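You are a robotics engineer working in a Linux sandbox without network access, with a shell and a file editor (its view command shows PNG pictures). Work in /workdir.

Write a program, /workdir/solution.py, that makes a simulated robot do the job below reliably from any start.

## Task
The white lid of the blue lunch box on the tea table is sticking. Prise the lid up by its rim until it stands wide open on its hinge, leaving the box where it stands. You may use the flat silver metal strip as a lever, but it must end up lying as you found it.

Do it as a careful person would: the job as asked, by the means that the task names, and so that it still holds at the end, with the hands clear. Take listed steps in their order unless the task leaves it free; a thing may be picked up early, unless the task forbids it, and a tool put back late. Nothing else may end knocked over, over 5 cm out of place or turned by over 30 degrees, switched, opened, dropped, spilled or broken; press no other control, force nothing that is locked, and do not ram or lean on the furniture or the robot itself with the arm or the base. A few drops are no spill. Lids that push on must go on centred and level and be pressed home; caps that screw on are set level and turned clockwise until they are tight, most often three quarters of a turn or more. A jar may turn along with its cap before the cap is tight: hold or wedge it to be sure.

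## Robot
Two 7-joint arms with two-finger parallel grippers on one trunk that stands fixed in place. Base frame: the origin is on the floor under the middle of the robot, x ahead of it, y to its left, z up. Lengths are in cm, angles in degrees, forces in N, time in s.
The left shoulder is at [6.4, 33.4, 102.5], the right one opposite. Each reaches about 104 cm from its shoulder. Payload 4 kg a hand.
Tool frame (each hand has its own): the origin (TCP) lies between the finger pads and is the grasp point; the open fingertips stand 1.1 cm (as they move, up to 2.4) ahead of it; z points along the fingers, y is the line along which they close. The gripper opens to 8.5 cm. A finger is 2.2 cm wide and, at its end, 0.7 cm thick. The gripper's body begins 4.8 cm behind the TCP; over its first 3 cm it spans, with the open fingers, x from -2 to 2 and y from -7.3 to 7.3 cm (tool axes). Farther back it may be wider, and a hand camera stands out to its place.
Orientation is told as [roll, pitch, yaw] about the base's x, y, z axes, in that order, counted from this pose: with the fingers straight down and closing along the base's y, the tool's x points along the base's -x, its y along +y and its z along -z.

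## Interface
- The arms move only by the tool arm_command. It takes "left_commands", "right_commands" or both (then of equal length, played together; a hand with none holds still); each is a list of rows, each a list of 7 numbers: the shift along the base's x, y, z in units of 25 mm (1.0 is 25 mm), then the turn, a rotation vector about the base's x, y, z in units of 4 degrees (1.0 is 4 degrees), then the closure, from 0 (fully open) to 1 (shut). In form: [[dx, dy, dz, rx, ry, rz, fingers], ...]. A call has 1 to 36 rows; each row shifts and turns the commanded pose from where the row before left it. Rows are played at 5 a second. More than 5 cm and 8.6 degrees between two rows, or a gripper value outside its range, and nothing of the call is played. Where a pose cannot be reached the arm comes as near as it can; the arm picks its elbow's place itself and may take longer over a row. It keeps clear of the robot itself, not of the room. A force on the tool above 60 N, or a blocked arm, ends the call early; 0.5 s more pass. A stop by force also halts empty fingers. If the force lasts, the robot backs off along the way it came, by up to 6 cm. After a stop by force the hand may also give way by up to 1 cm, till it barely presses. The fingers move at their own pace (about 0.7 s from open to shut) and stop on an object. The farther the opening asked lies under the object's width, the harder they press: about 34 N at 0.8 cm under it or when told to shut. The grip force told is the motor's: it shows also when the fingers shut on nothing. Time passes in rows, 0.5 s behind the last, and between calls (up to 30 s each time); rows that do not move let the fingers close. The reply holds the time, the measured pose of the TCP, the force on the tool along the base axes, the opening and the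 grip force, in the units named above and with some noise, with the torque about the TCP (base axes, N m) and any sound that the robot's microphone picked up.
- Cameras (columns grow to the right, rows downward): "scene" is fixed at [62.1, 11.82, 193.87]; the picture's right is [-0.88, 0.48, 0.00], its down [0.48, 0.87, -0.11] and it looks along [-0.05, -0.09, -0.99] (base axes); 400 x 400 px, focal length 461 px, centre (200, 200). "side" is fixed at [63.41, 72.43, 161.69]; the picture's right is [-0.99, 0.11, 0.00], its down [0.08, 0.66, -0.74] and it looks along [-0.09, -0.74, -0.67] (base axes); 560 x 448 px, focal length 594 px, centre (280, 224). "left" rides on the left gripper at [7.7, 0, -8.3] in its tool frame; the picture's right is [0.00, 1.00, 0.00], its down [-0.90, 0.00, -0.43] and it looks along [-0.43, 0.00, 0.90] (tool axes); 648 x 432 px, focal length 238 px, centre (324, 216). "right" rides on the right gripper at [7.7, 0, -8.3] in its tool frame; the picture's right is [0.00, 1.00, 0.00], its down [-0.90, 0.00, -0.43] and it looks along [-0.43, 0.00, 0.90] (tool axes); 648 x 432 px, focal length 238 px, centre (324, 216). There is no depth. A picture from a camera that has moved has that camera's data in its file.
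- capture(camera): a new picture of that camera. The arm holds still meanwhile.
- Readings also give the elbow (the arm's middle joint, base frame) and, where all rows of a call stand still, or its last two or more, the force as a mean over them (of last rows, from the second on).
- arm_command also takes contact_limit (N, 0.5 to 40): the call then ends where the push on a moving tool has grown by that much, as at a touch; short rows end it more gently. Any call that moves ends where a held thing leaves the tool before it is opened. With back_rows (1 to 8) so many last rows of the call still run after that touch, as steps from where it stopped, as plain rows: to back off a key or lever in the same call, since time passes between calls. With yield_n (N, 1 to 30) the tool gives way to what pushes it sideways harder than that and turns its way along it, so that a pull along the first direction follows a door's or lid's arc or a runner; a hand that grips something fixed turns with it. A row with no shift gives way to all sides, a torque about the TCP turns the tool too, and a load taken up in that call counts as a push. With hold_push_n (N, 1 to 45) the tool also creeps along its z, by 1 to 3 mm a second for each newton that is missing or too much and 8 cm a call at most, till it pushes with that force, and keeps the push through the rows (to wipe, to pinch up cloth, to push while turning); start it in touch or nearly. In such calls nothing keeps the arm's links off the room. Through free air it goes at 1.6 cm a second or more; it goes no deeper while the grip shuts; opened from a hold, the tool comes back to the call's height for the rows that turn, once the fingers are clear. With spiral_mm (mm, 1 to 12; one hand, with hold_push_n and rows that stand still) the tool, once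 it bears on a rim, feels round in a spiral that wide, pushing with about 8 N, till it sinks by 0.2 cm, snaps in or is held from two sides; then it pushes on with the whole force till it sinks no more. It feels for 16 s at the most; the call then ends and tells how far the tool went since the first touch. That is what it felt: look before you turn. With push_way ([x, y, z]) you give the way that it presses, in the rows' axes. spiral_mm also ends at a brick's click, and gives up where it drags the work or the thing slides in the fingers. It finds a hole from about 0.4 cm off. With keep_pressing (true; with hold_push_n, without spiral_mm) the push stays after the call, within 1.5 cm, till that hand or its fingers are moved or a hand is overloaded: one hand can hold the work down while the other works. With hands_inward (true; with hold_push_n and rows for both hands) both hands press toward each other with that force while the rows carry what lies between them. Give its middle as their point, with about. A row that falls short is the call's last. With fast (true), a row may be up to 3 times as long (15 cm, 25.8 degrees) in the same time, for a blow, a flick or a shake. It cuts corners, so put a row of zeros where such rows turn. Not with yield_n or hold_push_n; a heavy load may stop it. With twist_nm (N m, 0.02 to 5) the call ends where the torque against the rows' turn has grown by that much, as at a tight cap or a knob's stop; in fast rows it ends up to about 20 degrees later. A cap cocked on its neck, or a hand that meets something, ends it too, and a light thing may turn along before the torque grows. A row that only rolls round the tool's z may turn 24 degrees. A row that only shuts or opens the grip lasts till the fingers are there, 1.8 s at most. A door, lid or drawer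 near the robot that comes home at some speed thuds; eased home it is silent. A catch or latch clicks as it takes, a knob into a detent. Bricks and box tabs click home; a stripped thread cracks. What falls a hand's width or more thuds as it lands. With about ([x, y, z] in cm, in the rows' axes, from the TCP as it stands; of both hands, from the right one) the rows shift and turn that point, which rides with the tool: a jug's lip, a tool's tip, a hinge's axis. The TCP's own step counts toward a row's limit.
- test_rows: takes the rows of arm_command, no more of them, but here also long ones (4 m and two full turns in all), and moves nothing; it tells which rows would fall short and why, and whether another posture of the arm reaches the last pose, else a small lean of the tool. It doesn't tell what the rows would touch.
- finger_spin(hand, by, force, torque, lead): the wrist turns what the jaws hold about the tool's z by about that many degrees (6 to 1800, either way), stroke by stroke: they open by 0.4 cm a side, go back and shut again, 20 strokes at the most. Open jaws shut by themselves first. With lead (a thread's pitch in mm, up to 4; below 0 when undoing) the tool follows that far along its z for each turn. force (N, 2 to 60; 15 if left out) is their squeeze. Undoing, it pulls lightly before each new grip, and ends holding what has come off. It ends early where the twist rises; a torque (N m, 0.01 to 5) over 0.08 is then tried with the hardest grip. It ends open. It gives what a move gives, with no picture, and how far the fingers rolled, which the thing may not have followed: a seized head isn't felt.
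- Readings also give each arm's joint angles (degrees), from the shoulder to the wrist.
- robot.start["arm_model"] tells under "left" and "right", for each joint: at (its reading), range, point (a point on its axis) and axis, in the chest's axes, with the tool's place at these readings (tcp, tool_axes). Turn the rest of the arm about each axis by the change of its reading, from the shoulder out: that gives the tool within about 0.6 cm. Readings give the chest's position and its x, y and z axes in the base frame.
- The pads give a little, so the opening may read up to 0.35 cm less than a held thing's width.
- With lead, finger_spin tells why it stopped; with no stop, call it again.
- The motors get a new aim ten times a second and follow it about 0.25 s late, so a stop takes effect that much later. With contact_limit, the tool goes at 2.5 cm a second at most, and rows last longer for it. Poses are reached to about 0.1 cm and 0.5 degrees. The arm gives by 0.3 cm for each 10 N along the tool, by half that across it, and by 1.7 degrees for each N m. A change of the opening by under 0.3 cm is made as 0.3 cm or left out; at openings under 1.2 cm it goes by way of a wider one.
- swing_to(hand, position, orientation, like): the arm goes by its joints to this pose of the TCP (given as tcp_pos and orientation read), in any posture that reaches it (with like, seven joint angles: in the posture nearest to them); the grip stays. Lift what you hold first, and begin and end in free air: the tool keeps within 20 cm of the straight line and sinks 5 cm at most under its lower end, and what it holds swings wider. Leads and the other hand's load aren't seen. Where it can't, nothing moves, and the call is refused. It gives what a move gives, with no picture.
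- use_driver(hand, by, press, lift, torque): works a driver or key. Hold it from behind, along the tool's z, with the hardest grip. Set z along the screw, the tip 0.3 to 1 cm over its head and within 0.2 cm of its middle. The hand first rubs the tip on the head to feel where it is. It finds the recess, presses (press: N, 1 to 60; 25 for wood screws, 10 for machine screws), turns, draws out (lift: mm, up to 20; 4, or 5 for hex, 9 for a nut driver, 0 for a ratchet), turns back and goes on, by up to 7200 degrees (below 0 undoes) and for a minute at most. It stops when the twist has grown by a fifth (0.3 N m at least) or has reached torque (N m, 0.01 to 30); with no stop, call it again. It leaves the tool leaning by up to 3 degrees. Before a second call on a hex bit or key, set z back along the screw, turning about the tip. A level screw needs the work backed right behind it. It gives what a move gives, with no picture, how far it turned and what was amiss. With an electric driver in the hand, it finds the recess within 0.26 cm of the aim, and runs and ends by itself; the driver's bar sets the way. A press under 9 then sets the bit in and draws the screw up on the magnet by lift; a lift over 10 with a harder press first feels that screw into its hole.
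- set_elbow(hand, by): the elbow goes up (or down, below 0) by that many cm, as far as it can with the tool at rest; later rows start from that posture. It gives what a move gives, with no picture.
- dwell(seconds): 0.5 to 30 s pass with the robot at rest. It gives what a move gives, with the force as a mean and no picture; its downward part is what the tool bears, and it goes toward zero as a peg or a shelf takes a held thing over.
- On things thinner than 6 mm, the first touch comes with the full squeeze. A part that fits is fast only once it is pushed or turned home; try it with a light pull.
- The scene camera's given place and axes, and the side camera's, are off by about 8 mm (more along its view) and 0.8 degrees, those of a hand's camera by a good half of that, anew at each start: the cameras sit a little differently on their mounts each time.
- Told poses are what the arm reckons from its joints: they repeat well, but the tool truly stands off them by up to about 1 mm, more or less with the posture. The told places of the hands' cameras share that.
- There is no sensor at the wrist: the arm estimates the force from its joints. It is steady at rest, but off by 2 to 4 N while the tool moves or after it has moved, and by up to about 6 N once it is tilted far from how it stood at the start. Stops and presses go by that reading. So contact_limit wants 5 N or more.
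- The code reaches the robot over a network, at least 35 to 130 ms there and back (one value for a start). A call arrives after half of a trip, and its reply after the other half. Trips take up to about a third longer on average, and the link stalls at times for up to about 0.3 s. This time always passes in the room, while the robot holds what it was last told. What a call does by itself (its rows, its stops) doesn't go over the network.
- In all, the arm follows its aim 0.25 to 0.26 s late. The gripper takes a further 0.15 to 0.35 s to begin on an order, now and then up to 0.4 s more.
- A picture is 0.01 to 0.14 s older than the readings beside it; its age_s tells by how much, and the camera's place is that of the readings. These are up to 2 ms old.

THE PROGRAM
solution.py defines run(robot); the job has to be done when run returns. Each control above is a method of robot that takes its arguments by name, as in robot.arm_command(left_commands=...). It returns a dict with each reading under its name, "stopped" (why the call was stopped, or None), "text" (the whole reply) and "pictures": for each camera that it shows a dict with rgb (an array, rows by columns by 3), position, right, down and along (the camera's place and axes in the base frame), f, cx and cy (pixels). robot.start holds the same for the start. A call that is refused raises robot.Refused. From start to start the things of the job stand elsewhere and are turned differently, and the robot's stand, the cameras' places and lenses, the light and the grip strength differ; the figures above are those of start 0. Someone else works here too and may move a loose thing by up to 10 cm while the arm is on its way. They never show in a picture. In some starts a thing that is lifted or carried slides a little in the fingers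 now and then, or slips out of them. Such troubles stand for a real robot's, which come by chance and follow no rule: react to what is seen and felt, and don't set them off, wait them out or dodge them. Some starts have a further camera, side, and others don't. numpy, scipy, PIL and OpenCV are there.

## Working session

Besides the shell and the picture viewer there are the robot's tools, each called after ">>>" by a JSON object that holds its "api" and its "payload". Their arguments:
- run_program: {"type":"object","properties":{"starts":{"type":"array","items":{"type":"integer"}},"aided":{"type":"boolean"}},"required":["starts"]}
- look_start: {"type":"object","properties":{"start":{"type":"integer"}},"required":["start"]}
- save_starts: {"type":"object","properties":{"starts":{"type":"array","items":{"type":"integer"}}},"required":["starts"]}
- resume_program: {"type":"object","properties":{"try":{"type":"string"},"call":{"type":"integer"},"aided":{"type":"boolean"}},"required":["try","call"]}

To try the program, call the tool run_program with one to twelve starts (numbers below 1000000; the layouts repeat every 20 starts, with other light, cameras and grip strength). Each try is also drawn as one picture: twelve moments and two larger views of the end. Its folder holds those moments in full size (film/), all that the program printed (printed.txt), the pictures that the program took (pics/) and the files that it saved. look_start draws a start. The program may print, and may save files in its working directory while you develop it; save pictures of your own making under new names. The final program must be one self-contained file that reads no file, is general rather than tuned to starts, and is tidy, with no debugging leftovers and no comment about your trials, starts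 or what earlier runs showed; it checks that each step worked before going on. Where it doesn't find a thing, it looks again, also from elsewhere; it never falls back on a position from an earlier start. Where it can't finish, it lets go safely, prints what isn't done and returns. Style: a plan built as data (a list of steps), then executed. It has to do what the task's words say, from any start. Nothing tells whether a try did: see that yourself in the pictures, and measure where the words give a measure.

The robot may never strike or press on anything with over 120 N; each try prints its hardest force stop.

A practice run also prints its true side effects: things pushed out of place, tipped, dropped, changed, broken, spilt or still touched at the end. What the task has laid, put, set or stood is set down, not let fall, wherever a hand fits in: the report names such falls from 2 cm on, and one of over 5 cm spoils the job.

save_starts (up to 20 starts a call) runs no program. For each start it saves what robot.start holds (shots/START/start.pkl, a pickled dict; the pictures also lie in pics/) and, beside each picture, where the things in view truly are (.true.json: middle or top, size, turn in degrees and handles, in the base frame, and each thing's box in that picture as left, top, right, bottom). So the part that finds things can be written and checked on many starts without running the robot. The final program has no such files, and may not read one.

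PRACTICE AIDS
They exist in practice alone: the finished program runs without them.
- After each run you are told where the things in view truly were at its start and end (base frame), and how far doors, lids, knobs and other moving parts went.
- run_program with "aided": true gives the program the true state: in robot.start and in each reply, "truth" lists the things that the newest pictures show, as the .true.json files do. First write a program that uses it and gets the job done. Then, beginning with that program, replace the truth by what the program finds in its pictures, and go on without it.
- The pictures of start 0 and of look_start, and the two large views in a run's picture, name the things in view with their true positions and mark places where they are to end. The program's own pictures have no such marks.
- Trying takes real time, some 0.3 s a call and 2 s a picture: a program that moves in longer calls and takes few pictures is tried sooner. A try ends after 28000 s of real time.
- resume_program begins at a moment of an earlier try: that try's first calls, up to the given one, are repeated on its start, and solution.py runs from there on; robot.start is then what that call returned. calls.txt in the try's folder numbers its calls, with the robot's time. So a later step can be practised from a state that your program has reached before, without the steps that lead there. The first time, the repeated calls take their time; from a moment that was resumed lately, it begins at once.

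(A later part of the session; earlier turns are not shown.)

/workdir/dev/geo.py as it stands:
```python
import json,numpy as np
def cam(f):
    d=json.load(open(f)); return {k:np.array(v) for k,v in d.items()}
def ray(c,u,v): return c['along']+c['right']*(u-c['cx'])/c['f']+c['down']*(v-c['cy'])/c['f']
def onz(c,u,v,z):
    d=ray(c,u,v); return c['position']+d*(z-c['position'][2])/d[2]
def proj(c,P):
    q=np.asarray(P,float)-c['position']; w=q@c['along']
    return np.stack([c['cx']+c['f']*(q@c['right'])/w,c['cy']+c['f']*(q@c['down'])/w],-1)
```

View /workdir/dev/a.png

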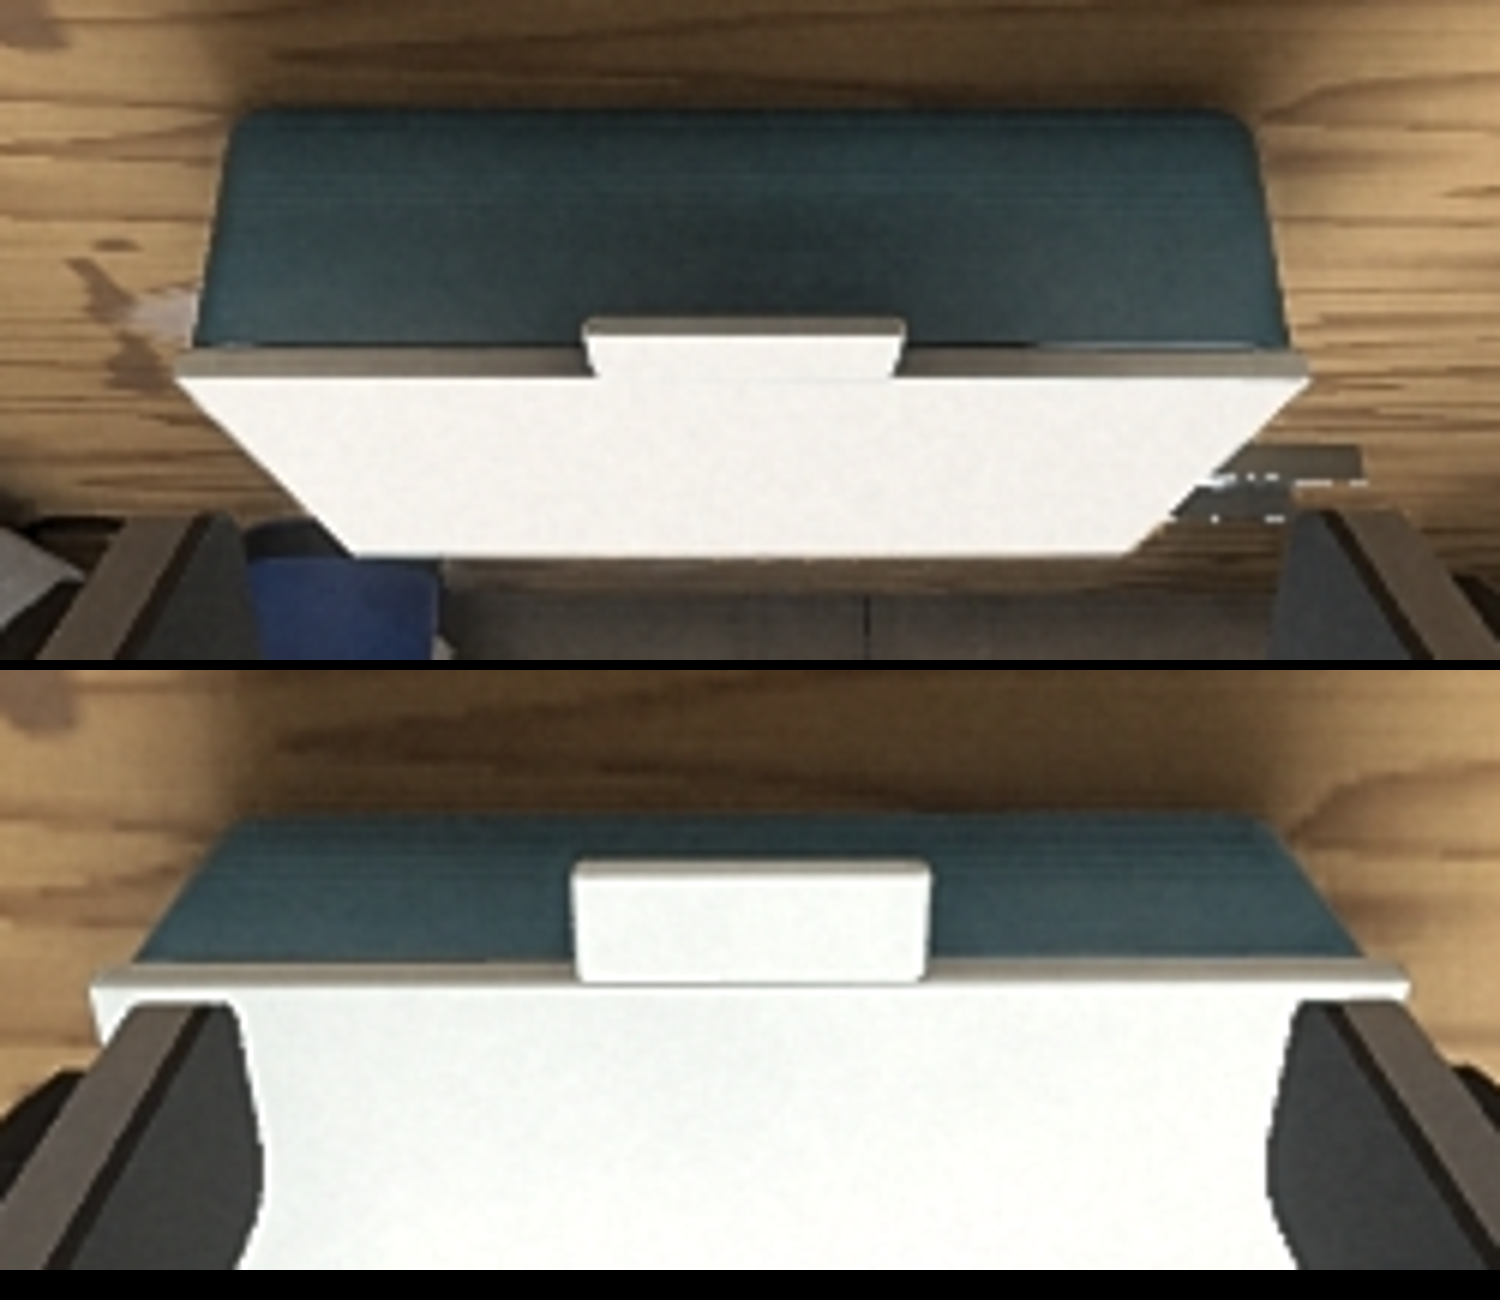

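```bash
cd /workdir; cat > dev/m1.py <<'E'
import sys; sys.path.insert(0,'dev')
from geo import *
A=cam('runs/002_start0/pics/009_left.json');B=cam('runs/002_start0/pics/004_left.json');C=cam('runs/002_start0/pics/002_left.json')
def tri(obs):
    M=np.zeros((3,3));b=np.zeros(3)
    for c,u,v in obs:
        d=ray(c,u,v);d/=np.linalg.norm(d);Q=np.eye(3)-np.outer(d,d);M+=Q;b+=Q@c['position']
    return np.linalg.solve(M,b).round(2)
a=lambda x,y:(A,200+x/6,170+y/6)
b=lambda x,y:(B,200+x/6,200+(y-670)/6)
print('lid front top L',tri([a(175,378),b(90,988)]))
print('lid front top R',tri([a(1312,380),b(1412,984)]))
print('lid front bot L',tri([a(182,350),b(100,965)]))
print('tab top L',tri([a(583,335),b(572,878)]))
print('tab top R',tri([a(906,335),b(931,876)]))
print('tab bot L',tri([a(585,318),b(575,860)]))
print('box bottom L',tri([a(240,108),b(240,816)]))
print('lid back L',tri([a(355,557),(B,885-648,348)]),tri([a(355,557),(C,259,284)]))
print('lid back R',tri([a(1128,557),(B,1060-648,348)]),tri([a(1128,557),(C,389,284)]))
print('table edge',onz(B,324,40,88),onz(C,324,59,88))
E
python dev/m1.py
```

```text
lid front top L [62.83 -3.31 93.25]
lid front top R [62.8  15.56 93.2 ]
lid front bot L [62.73 -3.29 92.8 ]
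tab top L [61.06  3.65 93.16]
tab top R [61.05  8.63 93.14]
tab bot L [60.9   3.68 92.94]
box bottom L [62.7  -2.88 88.13]
lid back L [75.04 -3.33 93.32] [74.85 -3.31 93.37]
lid back R [75.21 15.55 93.18] [74.98 15.46 93.23]
table edge [46.80097984  6.08640849 88.        ] [46.67428915  6.07629558 88.        ]
```

```bash
cd /workdir; cat > dev/lib.py <<'E'
import numpy as np
from scipy.spatial.transform import Rotation as Rot
R0=np.diag([-1.,1,-1])
def Rof(o): return Rot.from_euler('xyz',o,degrees=True).as_matrix()@R0
def oof(R): return Rot.from_matrix(R@R0.T).as_euler('xyz',degrees=True)
class B:
    def __init__(s,robot):
        s.robot=robot; s.r=robot.start; s.truth={}; s.upd(s.r)
    def upd(s,r):
        for t in r.get('truth',[]) or []: s.truth[t['name']]=t
        if 'left_tcp_pos' in r: s.r=r
    def pose(s,h): return np.array(s.r[h+'_tcp_pos']),Rof(s.r[h+'_orientation'])
    def show(s,h,tag=''):
        r=s.r
        extra=[l for l in r['text'].split('\n') if not l.startswith(('t:','left_','right_','chest','left joints','right joints'))]
        print(tag,'t',r['t'],h,r[h+'_tcp_pos'],r[h+'_orientation'],'F',r[h+'_ft_force'],'gap',r[h+'_finger_gap'],'J',r[h+'_joint angles'],r['stopped'],extra)
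    def rows(s,h,p,R,g,step=3,ast=7):
        p0,Ra=s.pose(h)
        rv=Rot.from_matrix(R@Ra.T).as_rotvec(degrees=True); d=np.array(p)-p0
        n=int(max(1,np.ceil(np.linalg.norm(d)/step),np.ceil(np.linalg.norm(rv)/ast)))
        return [[*map(float,d/n/2.5),*map(float,rv/n/4),g]]*n
    def move(s,h,p,R,g=0,step=3,ast=7,tag='',still=0,**kw):
        rows=s.rows(h,p,R,g,step,ast)+[[0,0,0,0,0,0,g]]*still
        for i in range(0,len(rows),36):
            r=s.robot.arm_command(**{h+'_commands':rows[i:i+36]},**kw); s.upd(r)
            if r['stopped']: break
        s.show(h,tag); return r
    def cap(s,c):
        r=s.robot.capture(camera=c); s.upd(r); return r
    def tr(s):
        l=s.truth.get('lunch box lid'); b=s.truth.get('lunch box')
        print('   TRUTH lid',l and (l['now'],l['pivot'],l['axis']),'box',b and (b['centre'],b['yaw'],b['tilt']))
E
cat > dev/e1.py <<'E'
def run(robot):
    b=B(robot)
    lid=b.truth['lunch box lid']; pv=np.array(lid['pivot'])
    R=Rof([0,-45,0])
    corner=R@np.array([-1.1,0,2.4])
    def at(x,z): return np.array([pv[0]+x,pv[1],z])-corner
    b.move('left',at(-19,104),R,1)
    b.move('left',at(-17,90.7),R,1)
    b.cap('left'); b.cap('side'); b.cap('right'); b.tr(); print(b.truth)
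    b.move('left',at(-13.0,90.7),R,1,step=0.5,contact_limit=6,still=3)
    b.cap('left'); b.cap('side');b.cap('right'); b.tr()
    for i in range(10):
        r=b.move('left',at(-13.0,90.7+0.3*(i+1)),R,1,step=0.3,still=3)
        b.cap('right'); b.tr()
        if np.linalg.norm(r['left_ft_force'])>40: break
    b.cap('left'); b.cap('side')
E
cat dev/lib.py dev/e1.py > solution.py
```

```text
(no output)
```

>>> {"api": "run_program", "payload": {"starts": [0], "aided": true}}

```text
start 0: the program ran to its end; ended at 23 s after 31 calls; force stops 0; side effects: lunch box lid is still touched; picture: runs/003_start0/film.png
truly, at the start (base frame, cm): lunch box lid middle [68.8, 6.0, 93.2], turned to -0.0 degrees (shut 0.0, open 120.0); short track offcut middle [84.9, 15.3, 88.6], turned 84.0 degrees; microwave door middle [62.6, -36.4, 102.1], turned to 0.0 degrees (shut 0.0, open 100.0)
truly, at the end (base frame, cm): lunch box lid middle [70.0, 6.0, 93.5], turned to 0.0 degrees (shut 0.0, open 120.0); short track offcut middle [84.9, 15.3, 88.6], turned 84.0 degrees; lunch box middle [70.0, 6.0, 90.8], turned -90.0 degrees; vacuum flask middle [95.7, -9.3, 100.6], turned 0.0 degrees; kettle switch middle [61.1, 46.3, 91.8], turned to 0.0 degrees (shut 0.0, open 14.0); microwave door middle [62.6, -36.4, 102.1], turned to 0.0 degrees (shut 0.0, open 100.0); flask cup middle [95.7, -9.3, 111.2], turned 0.0 degrees; microwave cord middle [96.8, -18.7, 89.3]; kettle middle [70.8, 48.7, 99.4], turned -90.0 degrees; microwave plug middle [102.0, -11.0, 94.5], turned -90.0 degrees
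truly, parts that move: lunch box lid turns from 0 (shut) to 120 (open) degrees: -0 at the start, -0 to -0 on the way, 0 at the end; microwave door turns from 0 (shut) to 100 (open) degrees: 0 at the start, 0 to 0 on the way, 0 at the end; kettle switch turns from 0 (shut) to 14 (open) degrees: 0 at the start, 0 to 0 on the way, 0 at the end
'yaw': 0.0, 'tilt': 0, 'foot_top_z': [107.9, 114.5]}}
 t 7.5 left [59.98, 6.0, 91.66] [0.0, -45.3, -0.1] F [0.0, 0.6, -2.6] gap 0.0 J [59.3, 33.9, 27.8, 110.3, 78.2, 12.7, 65.7] None []
   TRUTH lid (-0.0, [75.4, 6.0, 92.8], [0.0, 1.0, 0.0]) box ([69.0, 6.0, 90.4], -90.0, 0)
 t 9.0 left [59.91, 6.05, 91.88] [-0.3, -44.6, 0.1] F [0.6, 0.3, -2.5] gap 0.0 J [57.3, 33.0, 25.3, 109.9, 75.0, 13.8, 69.7] None []
   TRUTH lid (-0.0, [75.4, 6.0, 92.8], [0.0, 1.0, 0.0]) box ([69.0, 6.0, 90.4], -90.0, 0)
 t 10.6 left [59.96, 6.0, 92.24] [0.0, -45.1, 0.2] F [1.0, 0.3, -3.0] gap 0.0 J [57.9, 32.9, 25.4, 109.7, 74.9, 14.6, 69.5] None []
   TRUTH lid (-0.0, [75.4, 6.0, 92.8], [0.0, 1.0, 0.0]) box ([69.0, 6.0, 90.4], -90.0, 0)
 t 12.0 left [59.91, 6.01, 92.54] [0.0, -45.2, 0.2] F [0.2, 1.6, -3.9] gap 0.0 J [57.4, 32.4, 24.7, 109.6, 74.1, 15.2, 70.6] None []
   TRUTH lid (-0.0, [75.4, 6.0, 92.8], [0.0, 1.0, 0.0]) box ([69.0, 6.0, 90.4], -90.0, 0)
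 t 13.4 left [59.93, 6.01, 92.83] [0.3, -44.7, -0.6] F [0.0, 0.6, -3.9] gap 0.0 J [55.8, 31.7, 22.7, 109.2, 71.9, 16.0, 74.1] None []
   TRUTH lid (0.0, [75.6, 6.0, 92.8], [0.0, 1.0, 0.0]) box ([69.1, 6.0, 90.5], -90.0, 0)
 t 14.8 left [59.9, 6.0, 93.11] [0.0, -45.1, 0.2] F [0.9, 0.6, -3.9] gap 0.0 J [56.4, 31.5, 23.2, 109.3, 72.3, 16.3, 73.1] None []
   TRUTH lid (0.0, [75.7, 6.0, 92.8], [0.0, 1.0, 0.0]) box ([69.2, 6.0, 90.5], -90.0, 1)
 t 16.4 left [60.0, 5.96, 93.39] [0.0, -45.1, 0.2] F [-0.2, 0.1, -4.5] gap 0.0 J [55.9, 31.2, 22.4, 108.9, 71.3, 16.9, 74.4] None []
   TRUTH lid (0.0, [75.9, 6.0, 92.8], [0.0, 1.0, 0.0]) box ([69.4, 6.0, 90.6], -90.0, 2)
 t 18.1 left [59.89, 6.04, 93.7] [0.1, -45.1, -0.4] F [-0.6, -0.4, -4.6] gap 0.0 J [55.5, 30.6, 22.0, 109.1, 71.2, 16.9, 75.4] None []
   TRUTH lid (0.0, [76.0, 6.0, 92.8], [0.0, 1.0, 0.0]) box ([69.5, 6.0, 90.6], -90.0, 2)
 t 19.7 left [59.94, 5.99, 94.03] [-0.5, -44.8, 0.5] F [0.9, 0.7, -4.3] gap 0.0 J [54.3, 30.1, 20.4, 108.5, 69.0, 17.8, 77.4] None []
   TRUTH lid (0.0, [76.3, 6.0, 92.8], [0.0, 1.0, 0.0]) box ([69.8, 6.0, 90.7], -90.0, 2)
 t 21.1 left [59.93, 5.98, 94.29] [0.2, -45.0, 0.0] F [0.0, 0.5, -5.0] gap 0.0 J [54.4, 29.9, 20.1, 108.3, 68.7, 18.7, 78.1] None []
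   TRUTH lid (0.0, [76.4, 6.0, 92.8], [0.0, 1.0, 0.0]) box ([69.9, 6.0, 90.7], -90.0, 3)
 t 22.7 left [59.91, 6.0, 94.63] [0.1, -45.0, -0.4] F [0.5, 1.6, -3.5] gap 0.0 J [53.9, 29.4, 19.6, 108.4, 68.4, 18.6, 79.1] None []
   TRUTH lid (0.0, [76.6, 6.0, 92.8], [0.0, 1.0, 0.0]) box ([70.0, 6.0, 90.8], -90.0, 4)
```

```bash
cd /workdir; head -c 3500 runs/003_start0/printed.txt; ls runs/003_start0/pics/*.png
```

```text
 t 2.8 left [53.95, 5.96, 104.97] [0.3, -44.8, 0.0] F [-0.1, 1.0, -3.5] gap 0.0 J [54.1, 14.7, 10.2, 106.5, 51.5, 36.3, 98.2] None []
 t 4.4 left [55.85, 6.03, 91.49] [0.0, -45.2, -0.1] F [0.0, 1.0, -1.6] gap 0.0 J [66.9, 32.1, 32.1, 116.3, 85.2, 13.2, 55.1] None []
   TRUTH lid (-0.0, [75.4, 6.0, 92.8], [0.0, 1.0, 0.0]) box ([69.0, 6.0, 90.4], -90.0, 0)
{'lunch box lid': {'name': 'lunch box lid', 'centre': [68.8, 6.0, 93.2], 'handles': [[61.8, 6.0, 93.2]], 'moves': 'turns', 'axis': [0.0, 1.0, 0.0], 'pivot': [75.4, 6.0, 92.8], 'now': -0.0, 'shut_open': [0.0, 120.0]}, 'short track offcut': {'name': 'short track offcut', 'centre': [84.9, 15.3, 88.6], 'size': [20.0, 4.8, 1.2], 'yaw': 84.0, 'tilt': 0, 'foot_top_z': [88.0, 89.2]}, 'microwave door': {'name': 'microwave door', 'centre': [62.6, -36.4, 102.1], 'handles': [[57.4, -50.9, 102.1]], 'moves': 'turns', 'axis': [0.0, 0.0, -1.0], 'pivot': [61.2, -19.2, 101.5], 'now': 0.0, 'shut_open': [0.0, 100.0]}, 'lunch box': {'name': 'lunch box', 'centre': [69.0, 6.0, 90.4], 'size': [19.0, 12.5, 4.8], 'yaw': -90.0, 'tilt': 0, 'foot_top_z': [88.0, 92.8]}, 'kettle switch': {'name': 'kettle switch', 'centre': [61.1, 46.3, 91.8], 'handles': [[60.7, 46.0, 92.2]], 'moves': 'turns', 'axis': [0.5, -0.87, 0.0], 'pivot': [64.5, 48.2, 91.8], 'now': 0.0, 'shut_open': [0.0, 14.0]}, 'vacuum flask': {'name': 'vacuum flask', 'centre': [95.7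, -9.3, 100.6], 'size': [7.6, 7.6, 25.3], 'yaw': 0.0, 'tilt': 0, 'foot_top_z': [88.0, 113.3]}, 'flask cup': {'name': 'flask cup', 'centre': [95.7, -9.3, 111.2], 'size': [7.4, 7.2, 6.6], 'yaw': 0.0, 'tilt': 0, 'foot_top_z': [107.9, 114.5]}}
 t 7.5 left [59.98, 6.0, 91.66] [0.0, -45.3, -0.1] F [0.0, 0.6, -2.6] gap 0.0 J [59.3, 33.9, 27.8, 110.3, 78.2, 12.7, 65.7] None []
   TRUTH lid (-0.0, [75.4, 6.0, 92.8], [0.0, 1.0, 0.0]) box ([69.0, 6.0, 90.4], -90.0, 0)
 t 9.0 left [59.91, 6.05, 91.88] [-0.3, -44.6, 0.1] F [0.6, 0.3, -2.5] gap 0.0 J [57.3, 33.0, 25.3, 109.9, 75.0, 13.8, 69.7] None []
   TRUTH lid (-0.0, [75.4, 6.0, 92.8], [0.0, 1.0, 0.0]) box ([69.0, 6.0, 90.4], -90.0, 0)
 t 10.6 left [59.96, 6.0, 92.24] [0.0, -45.1, 0.2] F [1.0, 0.3, -3.0] gap 0.0 J [57.9, 32.9, 25.4, 109.7, 74.9, 14.6, 69.5] None []
   TRUTH lid (-0.0, [75.4, 6.0, 92.8], [0.0, 1.0, 0.0]) box ([69.0, 6.0, 90.4], -90.0, 0)
 t 12.0 left [59.91, 6.01, 92.54] [0.0, -45.2, 0.2] F [0.2, 1.6, -3.9] gap 0.0 J [57.4, 32.4, 24.7, 109.6, 74.1, 15.2, 70.6] None []
   TRUTH lid (-0.0, [75.4, 6.0, 92.8], [0.0, 1.0, 0.0]) box ([69.0, 6.0, 90.4], -90.0, 0)
 t 13.4 left [59.93, 6.01, 92.83] [0.3, -44.7, -0.6] F [0.0, 0.6, -3.9] gap 0.0 J [55.8, 31.7, 22.7, 109.2, 71.9, 16.0, 74.1] None []
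   TRUTH lid (0.0, [75.6, 6.0, 92.8], [0.0, 1.0, 0.0]) box ([69.1, 6.0, 90.5], -90.0, 0)
 t 14.8 left [59.9, 6.0, 93.11] [0.0, -45.1, 0.2] F [0.9, 0.6, -3.9] gap 0.0 J [56.4, 31.5, 23.2, 109.3, 72.3, 16.3, 73.1] None []
   TRUTH lid (0.0, [75.7, 6.0, 92.8], [0.0, 1.0, 0.0]) box ([69.2, 6.0, 90.5], -90.0, 1)
 t 16.4 left [60.0, 5.96, 93.39] [0.0, -45.1, 0.2] F [-0.2, 0.1, -4.5] gap 0.0 J [55.9, 31.2, 22.4, 108.9, 71.3, 16.9, 74.4] None []
   TRUTH lid (0.0, [75.9, 6.0, 92.8], [0.0, 1.0, 0.0]) box ([69.4, 6.0, 90.6], -90.0, 2)
 t 18.1 left [59.89, 6.04, 93.7] [0.1, -45.1, -0.4] F [-0.6, -0.4, -4.6] gap 0.0 J [55.5, 30.6, 22.0, 109.1, 71.2, 16.9, 75.4] None []
   TRUTH lid (0.0, [76.0, 6.0, 92.8], [0.0, 1.0, 0.0]) box ([69.5, 6.0, 90.6], -90.0, 2)
 t 19.7 left [59.94, 5.99, 94.03] [-0.5, -44.8, 0.5] F [0.9, 0.7, -4.3] gap 0.0 J [54.3, 30.1, 20.runs/003_start0/pics/000_left.png
runs/003_start0/pics/000_right.png
runs/003_start0/pics/000_scene.png
runs/003_start0/pics/000_side.png
runs/003_start0/pics/003_left.png
runs/003_start0/pics/004_side.png
runs/003_start0/pics/005_right.png
runs/003_start0/pics/008_left.png
runs/003_start0/pics/009_side.png
runs/003_start0/pics/010_right.png
runs/003_start0/pics/012_right.png
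runs/003_start0/pics/014_right.png
runs/003_start0/pics/016_right.png
runs/003_start0/pics/019_right.png
runs/003_start0/pics/021_right.png
runs/003_start0/pics/023_right.png
runs/003_start0/pics/025_right.png
runs/003_start0/pics/028_right.png
runs/003_start0/pics/030_right.png
runs/003_start0/pics/032_right.png
runs/003_start0/pics/033_left.png
runs/003_start0/pics/034_side.png
```

View /workdir/runs/003_start0/film.png

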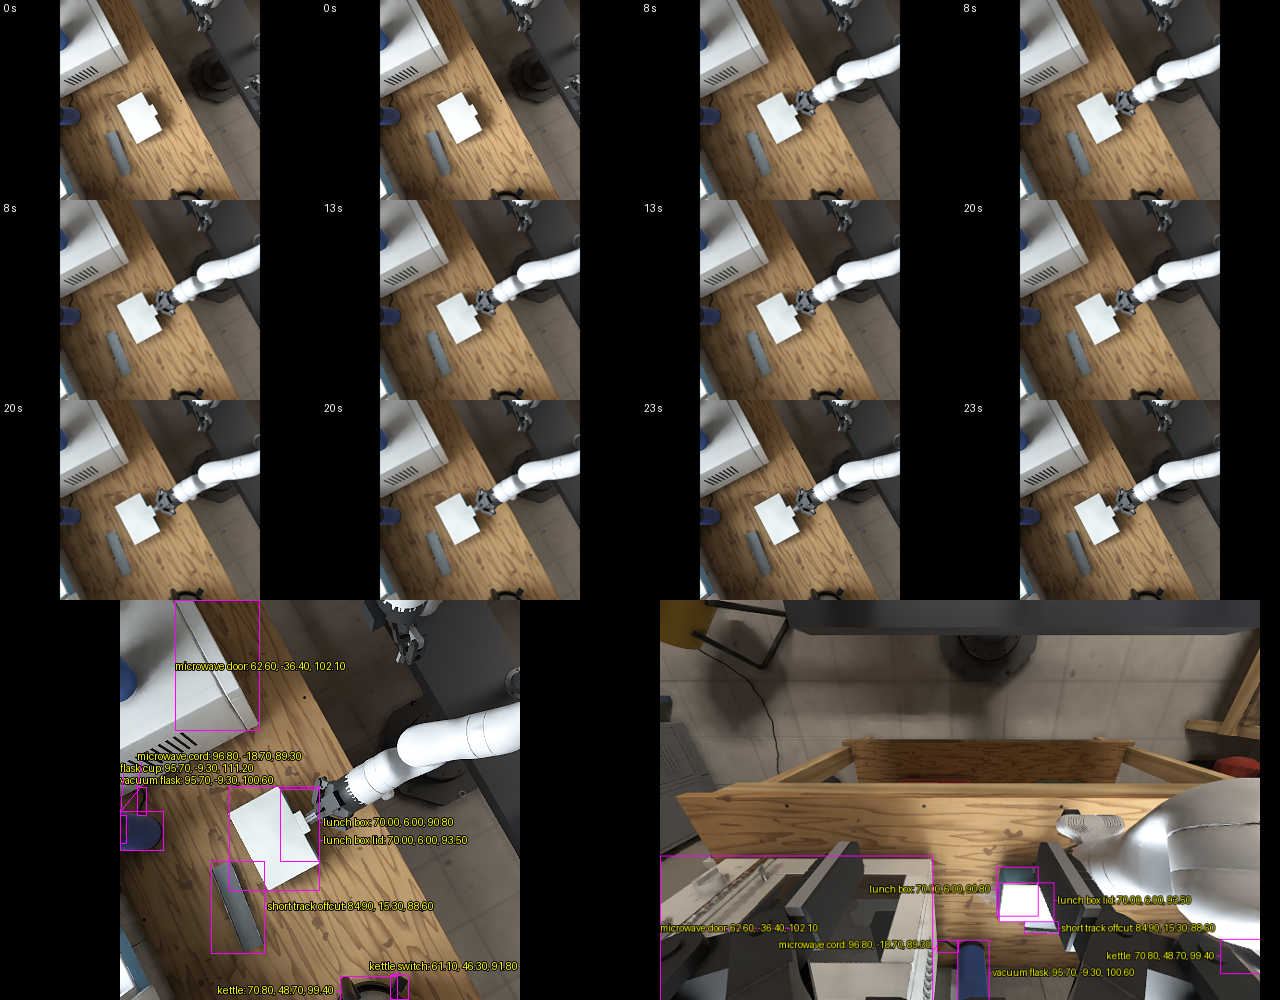

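```bash
cd /workdir; cat >> dev/lib.py <<'E'
def ori(az,tilt,spin):
    return Rot.from_euler('ZYZ',[az,-tilt,spin],degrees=True).as_matrix()@R0
def path(b,goals,step=3,ast=7,tag='',still=0,**kw):
    """goals: {hand:([(p,R),...],g)}"""
    allrows={}
    n=len(next(iter(goals.values()))[0])
    cur={h:b.pose(h) for h in goals}
    for h in goals: allrows[h]=[]
    for i in range(n):
        seg={}
        for h,(ps,g) in goals.items():
            p,R=ps[i]; p0,Ra=cur[h]
            seg[h]=(np.array(p)-p0,Rot.from_matrix(R@Ra.T).as_rotvec(degrees=True)); cur[h]=(np.array(p,float),R)
        m=int(max(1,*[np.ceil(np.linalg.norm(d)/step) for d,_ in seg.values()],*[np.ceil(np.linalg.norm(v)/ast) for _,v in seg.values()]))
        for h,(d,v) in seg.items(): allrows[h]+=[[*map(float,d/m/2.5),*map(float,v/m/4),goals[h][1]]]*m
    for h in goals: allrows[h]+=[[0,0,0,0,0,0,goals[h][1]]]*still
    N=len(next(iter(allrows.values())))
    for i in range(0,N,36):
        r=b.robot.arm_command(**{h+'_commands':allrows[h][i:i+36] for h in goals},**kw); b.upd(r)
        if r['stopped']: break
    for h in goals: b.show(h,tag)
    return r
E
cat > dev/e2.py <<'E'
def run(robot):
    b=B(robot)
    lid=b.truth['lunch box lid']; pv=np.array(lid['pivot'])
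    pl,_=b.pose('left'); pr,_=b.pose('right')
    RL=ori(0,60,180); RR=ori(20,35,180)
    cl=RL@np.array([1.1,0,2.4]); cr=RR@np.array([-1.1,0,2.4])
    def L(x,z): return np.array([pv[0]+x,pv[1],z])-cl
    def Rr(x,z): return np.array([pv[0]+x,pv[1],z])-cr
    path(b,{'left':([([42,24,114],ori(0,15,90)),([46,22,110],ori(0,40,180))],1),'right':([([42,-20,114],ori(0,15,90)),([48,-16,112],ori(10,35,180))],1)})
    path(b,{'left':([(L(-19,102),RL)],1),'right':([(Rr(-0.8,102),RR)],1)})
    b.move('left',L(-17,91.3),RL,1)
    b.move('right',Rr(-0.8,94.5),RR,1,still=3)
    b.cap('left'); b.cap('side'); b.cap('right'); b.tr()
    b.move('right',Rr(-0.8,92.5),RR,1,step=0.3,contact_limit=8,still=3)
    r=robot.arm_command(right_commands=[[0,0,0,0,0,0,1]]*15,hold_push_n=30,push_way=[0,0,-1],keep_pressing=True); b.upd(r); b.show('right')
    b.move('left',L(-13.0,91.3),RL,1,step=0.5,still=3)
    b.cap('left'); b.cap('side');b.cap('right'); b.tr()
    for i in range(10):
        r=b.move('left',L(-13.0,91.3+0.25*(i+1)),RL,1,step=0.3,still=3)
        print('     right',r['right_tcp_pos'],r['right_ft_force'])
        b.cap('side'); b.tr()
        if np.linalg.norm(r['left_ft_force'])>40: break
    b.cap('left'); b.cap('right')
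E
cat dev/lib.py dev/e2.py > solution.py
```

```text
(no output)
```

>>> {"api": "run_program", "payload": {"starts": [0], "aided": true}}

```text
start 0: the program ran to its end; ended at 37 s after 39 calls; force stops 0; side effects: lunch box lid is still touched; picture: runs/004_start0/film.png
truly, at the start (base frame, cm): lunch box lid middle [68.8, 6.0, 93.2], turned to -0.0 degrees (shut 0.0, open 120.0); short track offcut middle [84.9, 15.3, 88.6], turned 84.0 degrees; microwave door middle [62.6, -36.4, 102.1], turned to 0.0 degrees (shut 0.0, open 100.0)
truly, at the end (base frame, cm): lunch box lid middle [69.6, 6.0, 93.7], turned to 0.0 degrees (shut 0.0, open 120.0); short track offcut middle [84.9, 15.3, 88.6], turned 84.0 degrees; lunch box middle [69.5, 6.0, 90.9], turned -90.0 degrees; microwave door middle [62.6, -36.4, 102.1], turned to 0.0 degrees (shut 0.0, open 100.0); vacuum flask middle [95.7, -9.3, 100.6], turned 0.0 degrees; kettle switch middle [61.1, 46.3, 91.8], turned to 0.0 degrees (shut 0.0, open 14.0); flask cup middle [95.7, -9.3, 111.2], turned 0.0 degrees; mug middle [81.8, -30.0, 119.7], turned 0.0 degrees; microwave turntable middle [79.1, -37.2, 92.8], turned to 0.0 degrees (shut 0.0, open 90.0); microwave cord middle [96.8, -18.7, 89.3]; kettle middle [70.8, 48.7, 99.4], turned -90.0 degrees; microwave plug middle [102.0, -11.0, 94.5], turned -90.0 degrees
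truly, parts that move: lunch box lid turns from 0 (shut) to 120 (open) degrees: -0 at the start, -0 to -0 on the way, 0 at the end; microwave door turns from 0 (shut) to 100 (open) degrees: 0 at the start, 0 to 0 on the way, 0 at the end; kettle switch turns from 0 (shut) to 14 (open) degrees: 0 at the start, 0 to 0 on the way, 0 at the end; kettle lid turns from 0 (shut) to 82 (open) degrees: -0 at the start, -0 to -0 on the way, -0 at the end; microwave power dial turns from 0 (shut) to 180 (open) degrees: 180 at the start, 180 to 180 on the way, 180 at the end; microwave turntable turns from 0 (shut) to 90 (open) degrees: 0 at the start, 0 to 0 on the way, 0 at the end
.76, 6.03, 92.02] [0.4, 60.5, 180.0] F [-0.3, -0.1, -4.8] gap 0.0 J [40.6, 37.3, -5.8, 119.2, 120.9, 48.4, -154.7] None []
     right [41.82, -17.91, 103.88] [-1.4, 2.6, 3.1]
   TRUTH lid (-0.0, [75.4, 6.0, 92.8], [0.0, 1.0, 0.0]) box ([69.0, 6.0, 90.4], -90.0, 0)
 t 27.2 left [59.71, 6.01, 92.34] [0.2, 59.4, -179.7] F [0.5, 0.3, -5.4] gap 0.0 J [41.6, 36.3, -4.5, 118.4, 118.3, 46.1, -152.5] None []
     right [41.82, -17.9, 103.88] [-1.5, 2.6, 3.1]
   TRUTH lid (-0.0, [75.4, 6.0, 92.8], [0.0, 1.0, 0.0]) box ([69.0, 6.0, 90.4], -90.0, 0)
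 t 28.6 left [59.81, 5.94, 92.52] [-0.1, 60.1, 180.0] F [0.0, 0.2, -5.7] gap 0.0 J [41.8, 36.5, -4.4, 118.4, 118.6, 46.9, -152.8] None []
     right [41.82, -17.9, 103.88] [-1.4, 2.6, 3.1]
   TRUTH lid (0.0, [75.5, 6.0, 92.8], [0.0, 1.0, 0.0]) box ([69.0, 6.0, 90.4], -90.0, 0)
 t 30.0 left [59.77, 6.14, 92.85] [-0.1, 60.1, 179.5] F [0.3, -0.6, -4.6] gap 0.0 J [41.3, 35.8, -4.5, 118.9, 119.4, 46.5, -152.8] None []
     right [41.82, -17.9, 103.88] [-1.4, 2.6, 3.1]
   TRUTH lid (0.0, [75.6, 6.0, 92.8], [0.01, 1.0, 0.0]) box ([69.2, 6.1, 90.5], -90.0, 1)
 t 31.4 left [59.75, 5.93, 93.05] [-0.1, 60.1, -180.0] F [0.0, 1.1, -5.4] gap 0.0 J [41.9, 35.7, -4.5, 118.3, 117.8, 46.5, -151.8] None []
     right [41.82, -17.91, 103.88] [-1.4, 2.6, 3.0]
   TRUTH lid (0.0, [75.7, 6.0, 92.8], [0.0, 1.0, 0.0]) box ([69.3, 6.0, 90.6], -90.0, 1)
 t 32.8 left [59.79, 6.01, 93.23] [-0.1, 60.1, -180.0] F [-1.3, 0.8, -5.7] gap 0.0 J [41.8, 35.4, -4.5, 118.3, 117.6, 46.3, -151.4] None []
     right [41.82, -17.9, 103.88] [-1.4, 2.5, 3.1]
   TRUTH lid (0.0, [75.9, 6.0, 92.8], [0.0, 1.0, 0.0]) box ([69.4, 6.0, 90.6], -90.0, 2)
 t 34.4 left [59.76, 6.01, 93.58] [-0.1, 60.1, -180.0] F [1.0, -0.7, -5.7] gap 0.0 J [41.8, 34.9, -4.4, 118.2, 117.1, 46.0, -150.8] None []
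     right [41.82, -17.9, 103.88] [-1.4, 2.5, 3.1]
   TRUTH lid (0.0, [76.0, 6.0, 92.8], [0.0, 1.0, 0.0]) box ([69.4, 6.0, 90.7], -90.0, 3)
 t 35.8 left [59.76, 6.01, 93.81] [0.7, 59.8, -179.3] F [0.6, -0.5, -4.8] gap 0.0 J [41.5, 34.5, -4.6, 118.2, 116.9, 45.4, -150.5] None []
     right [41.82, -17.9, 103.88] [-1.4, 2.5, 3.1]
   TRUTH lid (0.0, [76.0, 6.0, 92.8], [0.0, 1.0, 0.0]) box ([69.5, 6.0, 90.8], -90.0, 4)
 t 37.2 left [59.75, 6.02, 94.07] [-0.2, 60.0, 179.9] F [0.7, -0.2, -5.9] gap 0.0 J [41.8, 34.2, -4.4, 118.0, 116.3, 45.5, -149.6] None []
     right [41.82, -17.9, 103.88] [-1.4, 2.5, 3.1]
   TRUTH lid (0.0, [76.1, 6.0, 92.8], [0.0, 1.0, 0.0]) box ([69.5, 6.0, 90.9], -90.0, 5)
```

```bash
cd /workdir; head -n 14 runs/004_start0/printed.txt
```

```text
 t 4.3 left [41.16, 23.71, 114.57] [-13.9, -0.7, 84.0] F [-0.6, 0.6, -0.2] gap 0.0 J [33.3, -3.7, 14.5, 93.3, 4.7, 76.9, 76.9] None ['right hand out of reach, approached as far as the arm can: row 13 (row 13: joint 6, 7 at its end (1 is at the shoulder); short by 0.6 cm and 5.0 degrees)']
 t 4.3 right [41.19, -19.15, 114.73] [-13.4, -1.4, 79.1] F [-2.6, 2.2, 1.7] gap 0.0 J [-22.1, 49.5, -124.6, 88.1, 59.8, 117.5, 175.3] None ['right hand out of reach, approached as far as the arm can: row 13 (row 13: joint 6, 7 at its end (1 is at the shoulder); short by 0.6 cm and 5.0 degrees)']
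 t 5.2 left [41.87, 22.68, 113.87] [-16.2, 2.2, 88.0] F [-0.3, 0.8, 0.9] gap 0.0 J [33.1, -4.2, 14.1, 95.7, 3.8, 72.3, 72.1] None ['right hand out of reach, approached as far as the arm can: row 1 (row 1: joint 6, 7 at its end (1 is at the shoulder); short by 2.2 cm and 6.0 degrees)']
 t 5.2 right [41.24, -19.05, 114.63] [-13.8, -1.2, 79.4] F [-2.9, 3.0, 1.6] gap 0.0 J [-21.9, 49.4, -124.4, 88.4, 60.0, 117.3, 175.5] None ['right hand out of reach, approached as far as the arm can: row 1 (row 1: joint 6, 7 at its end (1 is at the shoulder); short by 2.2 cm and 6.0 degrees)']
 t 10.8 left [55.86, 5.97, 91.56] [0.2, 60.1, -179.6] F [0.7, -0.2, -3.7] gap 0.0 J [44.7, 36.4, -6.6, 123.6, 117.6, 52.0, -157.3] None []
 t 11.6 right [41.31, -18.94, 114.56] [-13.8, -1.2, 79.8] F [-2.0, 3.0, 2.1] gap 0.0 J [-21.7, 49.6, -124.3, 88.4, 60.2, 117.2, 175.9] None ['right hand out of reach, approached as far as the arm can: row 1 (row 1: joint 6, 7 at its end (1 is at the shoulder); short by 2.3 cm and 6.0 degrees)']
   TRUTH lid (-0.0, [75.4, 6.0, 92.8], [0.0, 1.0, 0.0]) box ([69.0, 6.0, 90.4], -90.0, 0)
 t 16.5 right [41.82, -17.92, 113.39] [-15.5, -0.7, 82.3] F [-1.5, 2.9, 3.3] gap 0.0 J [-19.1, 51.5, -124.6, 90.6, 63.1, 117.5, 175.4] None ['right hand out of reach, approached as far as the arm can: row 2 (row 2: joint 6, 7 at its end (1 is at the shoulder); short by 0.4 cm and 1.0 degrees)']
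 t 20.1 right [41.84, -17.93, 105.34] [-15.5, -0.7, 82.3] F [-2.0, 1.6, 2.0] gap 0.0 J [-20.4, 57.5, -120.6, 103.5, 65.4, 110.0, 168.8] None []
 t 22.8 left [59.79, 5.96, 91.56] [-0.1, 60.0, -180.0] F [-1.4, 0.9, -3.4] gap 0.0 J [41.0, 37.9, -5.6, 118.6, 119.7, 48.3, -154.0] None []
   TRUTH lid (-0.0, [75.4, 6.0, 92.8], [0.0, 1.0, 0.0]) box ([69.0, 6.0, 90.4], -90.0, 0)
 t 24.3 left [59.79, 5.95, 91.78] [-0.1, 60.0, -179.9] F [-1.0, 0.5, -4.5] gap 0.0 J [41.0, 37.6, -5.6, 118.5, 119.4, 48.1, -153.7] None []
     right [41.82, -17.9, 103.88] [-1.4, 2.5, 3.1]
   TRUTH lid (-0.0, [75.4, 6.0, 92.8], [0.0, 1.0, 0.0]) box ([69.0, 6.0, 90.4], -90.0, 0)
```

View /workdir/runs/004_start0/film.png

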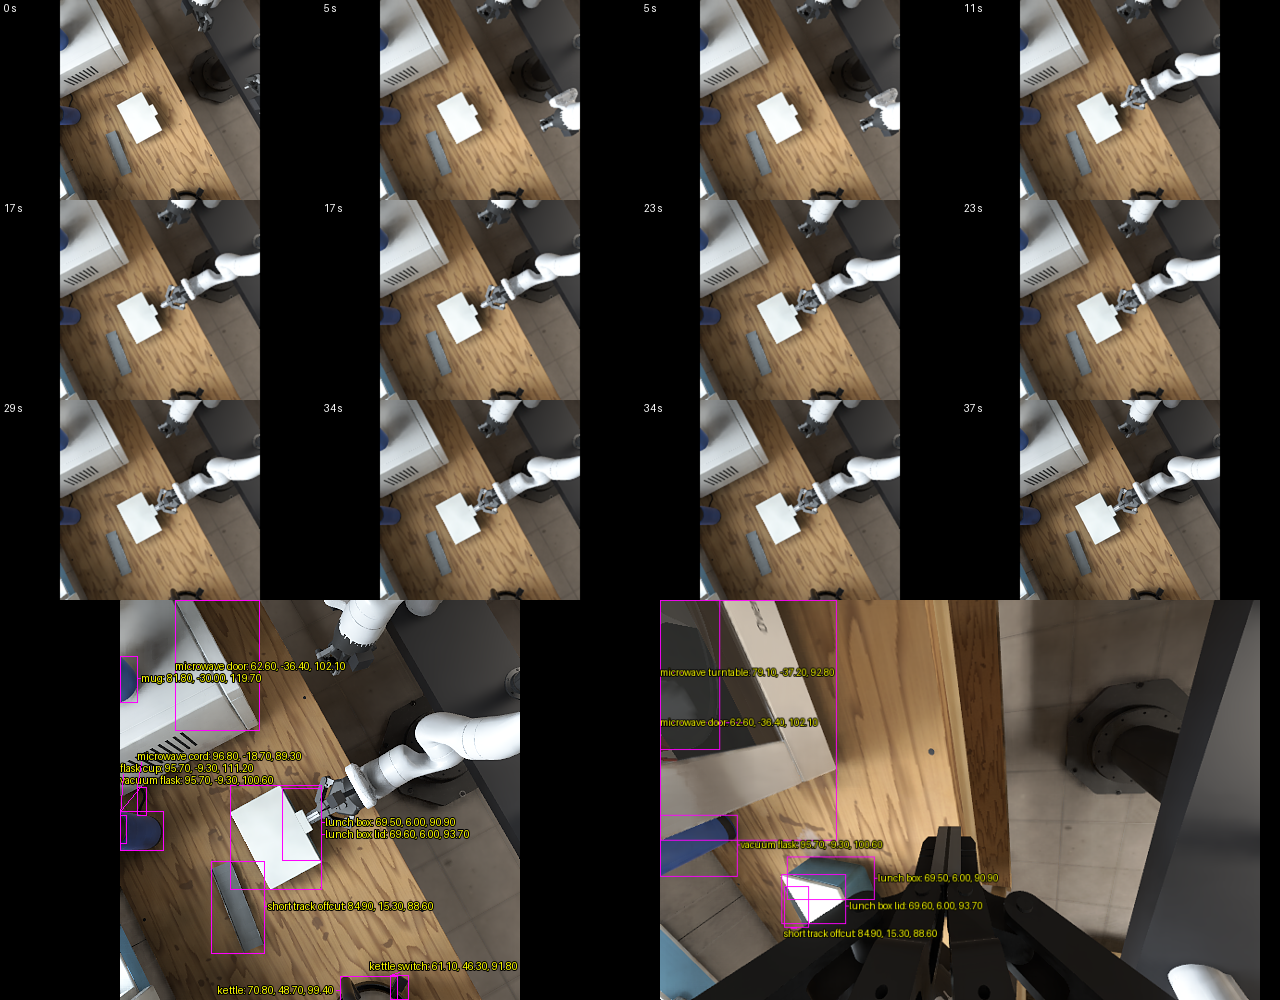

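```bash
cd /workdir; sed -i 's/(\[42,-20,114\],ori(0,15,90))/([42,-20,114],ori(0,15,-90))/; s/ori(10,35,180)/ori(10,35,-179)/' dev/e2.py; cat dev/lib.py dev/e2.py > solution.py
```

```text
(no output)
```

>>> {"api": "run_program", "payload": {"starts": [0], "aided": true}}

```text
start 0: the program ran to its end; ended at 38 s after 35 calls; force stops 0; side effects: lunch box lid is still touched; picture: runs/005_start0/film.png
truly, at the start (base frame, cm): lunch box lid middle [68.8, 6.0, 93.2], turned to -0.0 degrees (shut 0.0, open 120.0); short track offcut middle [84.9, 15.3, 88.6], turned 84.0 degrees; microwave door middle [62.6, -36.4, 102.1], turned to 0.0 degrees (shut 0.0, open 100.0)
truly, at the end (base frame, cm): lunch box lid middle [69.6, 6.3, 93.6], turned to 0.0 degrees (shut 0.0, open 120.0); short track offcut middle [84.9, 15.3, 88.6], turned 84.0 degrees; lunch box middle [69.6, 6.3, 90.9], turned -91.0 degrees; vacuum flask middle [95.7, -9.3, 100.6], turned 0.0 degrees; flask cup middle [95.7, -9.3, 111.2], turned 0.0 degrees; microwave plug middle [102.0, -11.0, 94.5], turned -90.0 degrees; microwave cord middle [96.8, -18.7, 89.3]; kettle switch middle [61.1, 46.3, 91.8], turned to 0.0 degrees (shut 0.0, open 14.0); mug middle [81.8, -30.0, 119.7], turned 0.0 degrees; microwave door middle [62.6, -36.4, 102.1], turned to 0.0 degrees (shut 0.0, open 100.0); kettle middle [70.8, 48.7, 99.4], turned -90.0 degrees
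truly, parts that move: lunch box lid turns from 0 (shut) to 120 (open) degrees: -0 at the start, -0 to -0 on the way, 0 at the end; microwave door turns from 0 (shut) to 100 (open) degrees: 0 at the start, 0 to 0 on the way, 0 at the end; kettle switch turns from 0 (shut) to 14 (open) degrees: 0 at the start, 0 to 0 on the way, 0 at the end; kettle lid turns from 0 (shut) to 82 (open) degrees: -0 at the start, -0 to -0 on the way, -0 at the end; microwave turntable turns from 0 (shut) to 90 (open) degrees: 0 at the start, 0 to 0 on the way, 0 at the end
.03, 92.04] [0.2, 59.9, -179.9] F [-0.2, -0.5, -5.0] gap 0.0 J [26.5, 40.1, -25.7, 118.1, 119.0, 58.2, -145.9] None []
     right [74.57, 5.97, 95.98] [-5.5, -0.7, 29.4]
   TRUTH lid (-0.0, [75.9, 6.1, 92.8], [0.01, 1.0, 0.0]) box ([69.3, 6.2, 90.7], -90.0, 3)
 t 27.1 left [59.77, 5.95, 92.3] [-0.7, 60.1, 179.3] F [0.5, 0.7, -4.5] gap 0.0 J [26.9, 40.0, -25.6, 117.9, 118.5, 58.5, -145.2] None []
     right [74.55, 5.98, 95.98] [-5.7, -0.6, 29.4]
   TRUTH lid (-0.0, [75.8, 6.1, 92.8], [0.01, 1.0, 0.0]) box ([69.4, 6.2, 90.6], -90.0, 2)
 t 29.2 left [59.72, 6.08, 92.6] [0.1, 59.9, -179.5] F [0.8, -0.2, -5.3] gap 0.0 J [26.7, 39.4, -25.8, 117.8, 117.7, 58.1, -145.0] None []
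     right [74.53, 6.0, 95.98] [-6.0, -0.6, 29.4]
   TRUTH lid (-0.0, [75.8, 6.2, 92.8], [0.01, 1.0, 0.0]) box ([69.4, 6.2, 90.6], -90.0, 2)
 t 30.6 left [59.81, 6.0, 92.86] [0.1, 60.0, -180.0] F [-0.1, 1.1, -4.7] gap 0.0 J [26.4, 39.1, -25.9, 117.8, 118.0, 57.6, -144.7] None []
     right [74.52, 6.01, 95.97] [-6.3, -0.6, 29.4]
   TRUTH lid (-0.0, [75.8, 6.2, 92.8], [0.01, 1.0, 0.0]) box ([69.4, 6.2, 90.5], -90.0, 1)
 t 32.1 left [59.74, 5.99, 93.02] [0.1, 60.0, -180.0] F [-0.2, 0.8, -4.0] gap 0.0 J [26.4, 38.9, -25.9, 117.9, 117.8, 57.5, -144.5] None []
     right [74.52, 6.02, 95.97] [-6.1, -0.4, 29.3]
   TRUTH lid (-0.0, [75.8, 6.2, 92.8], [0.01, 1.0, 0.0]) box ([69.4, 6.2, 90.5], -91.0, 1)
 t 33.5 left [59.78, 6.01, 93.27] [0.1, 60.0, 180.0] F [0.0, 0.0, -4.8] gap 0.0 J [26.3, 38.5, -26.0, 117.8, 117.4, 57.2, -144.0] None []
     right [74.61, 6.02, 96.0] [-4.1, 0.4, 29.3]
   TRUTH lid (-0.0, [75.9, 6.2, 92.8], [0.01, 1.0, 0.0]) box ([69.4, 6.3, 90.6], -91.0, 2)
 t 34.9 left [59.78, 5.97, 93.54] [0.1, 60.0, 180.0] F [-1.1, 0.3, -5.4] gap 0.0 J [26.3, 38.1, -26.1, 117.7, 117.1, 57.0, -143.5] None []
     right [74.68, 6.03, 95.99] [-2.1, 1.0, 28.9]
   TRUTH lid (-0.0, [76.0, 6.2, 92.8], [0.01, 1.0, 0.0]) box ([69.5, 6.3, 90.7], -91.0, 3)
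 t 36.3 left [59.81, 6.05, 93.83] [0.1, 59.9, -179.9] F [-0.6, 0.8, -6.8] gap 0.0 J [26.2, 37.7, -26.1, 117.5, 116.6, 56.7, -143.1] None []
     right [74.78, 6.04, 96.0] [-0.4, 1.2, 28.8]
   TRUTH lid (-0.0, [76.1, 6.2, 92.8], [0.01, 1.0, 0.0]) box ([69.5, 6.3, 90.8], -91.0, 4)
 t 37.7 left [59.74, 5.99, 94.03] [0.1, 59.9, -180.0] F [-0.3, 0.7, -7.2] gap 0.0 J [26.1, 37.4, -26.2, 117.5, 116.3, 56.5, -142.7] None []
     right [74.82, 6.04, 96.0] [0.2, 1.6, 28.7]
   TRUTH lid (0.0, [76.1, 6.2, 92.8], [0.01, 1.0, 0.0]) box ([69.6, 6.3, 90.9], -91.0, 4)
```

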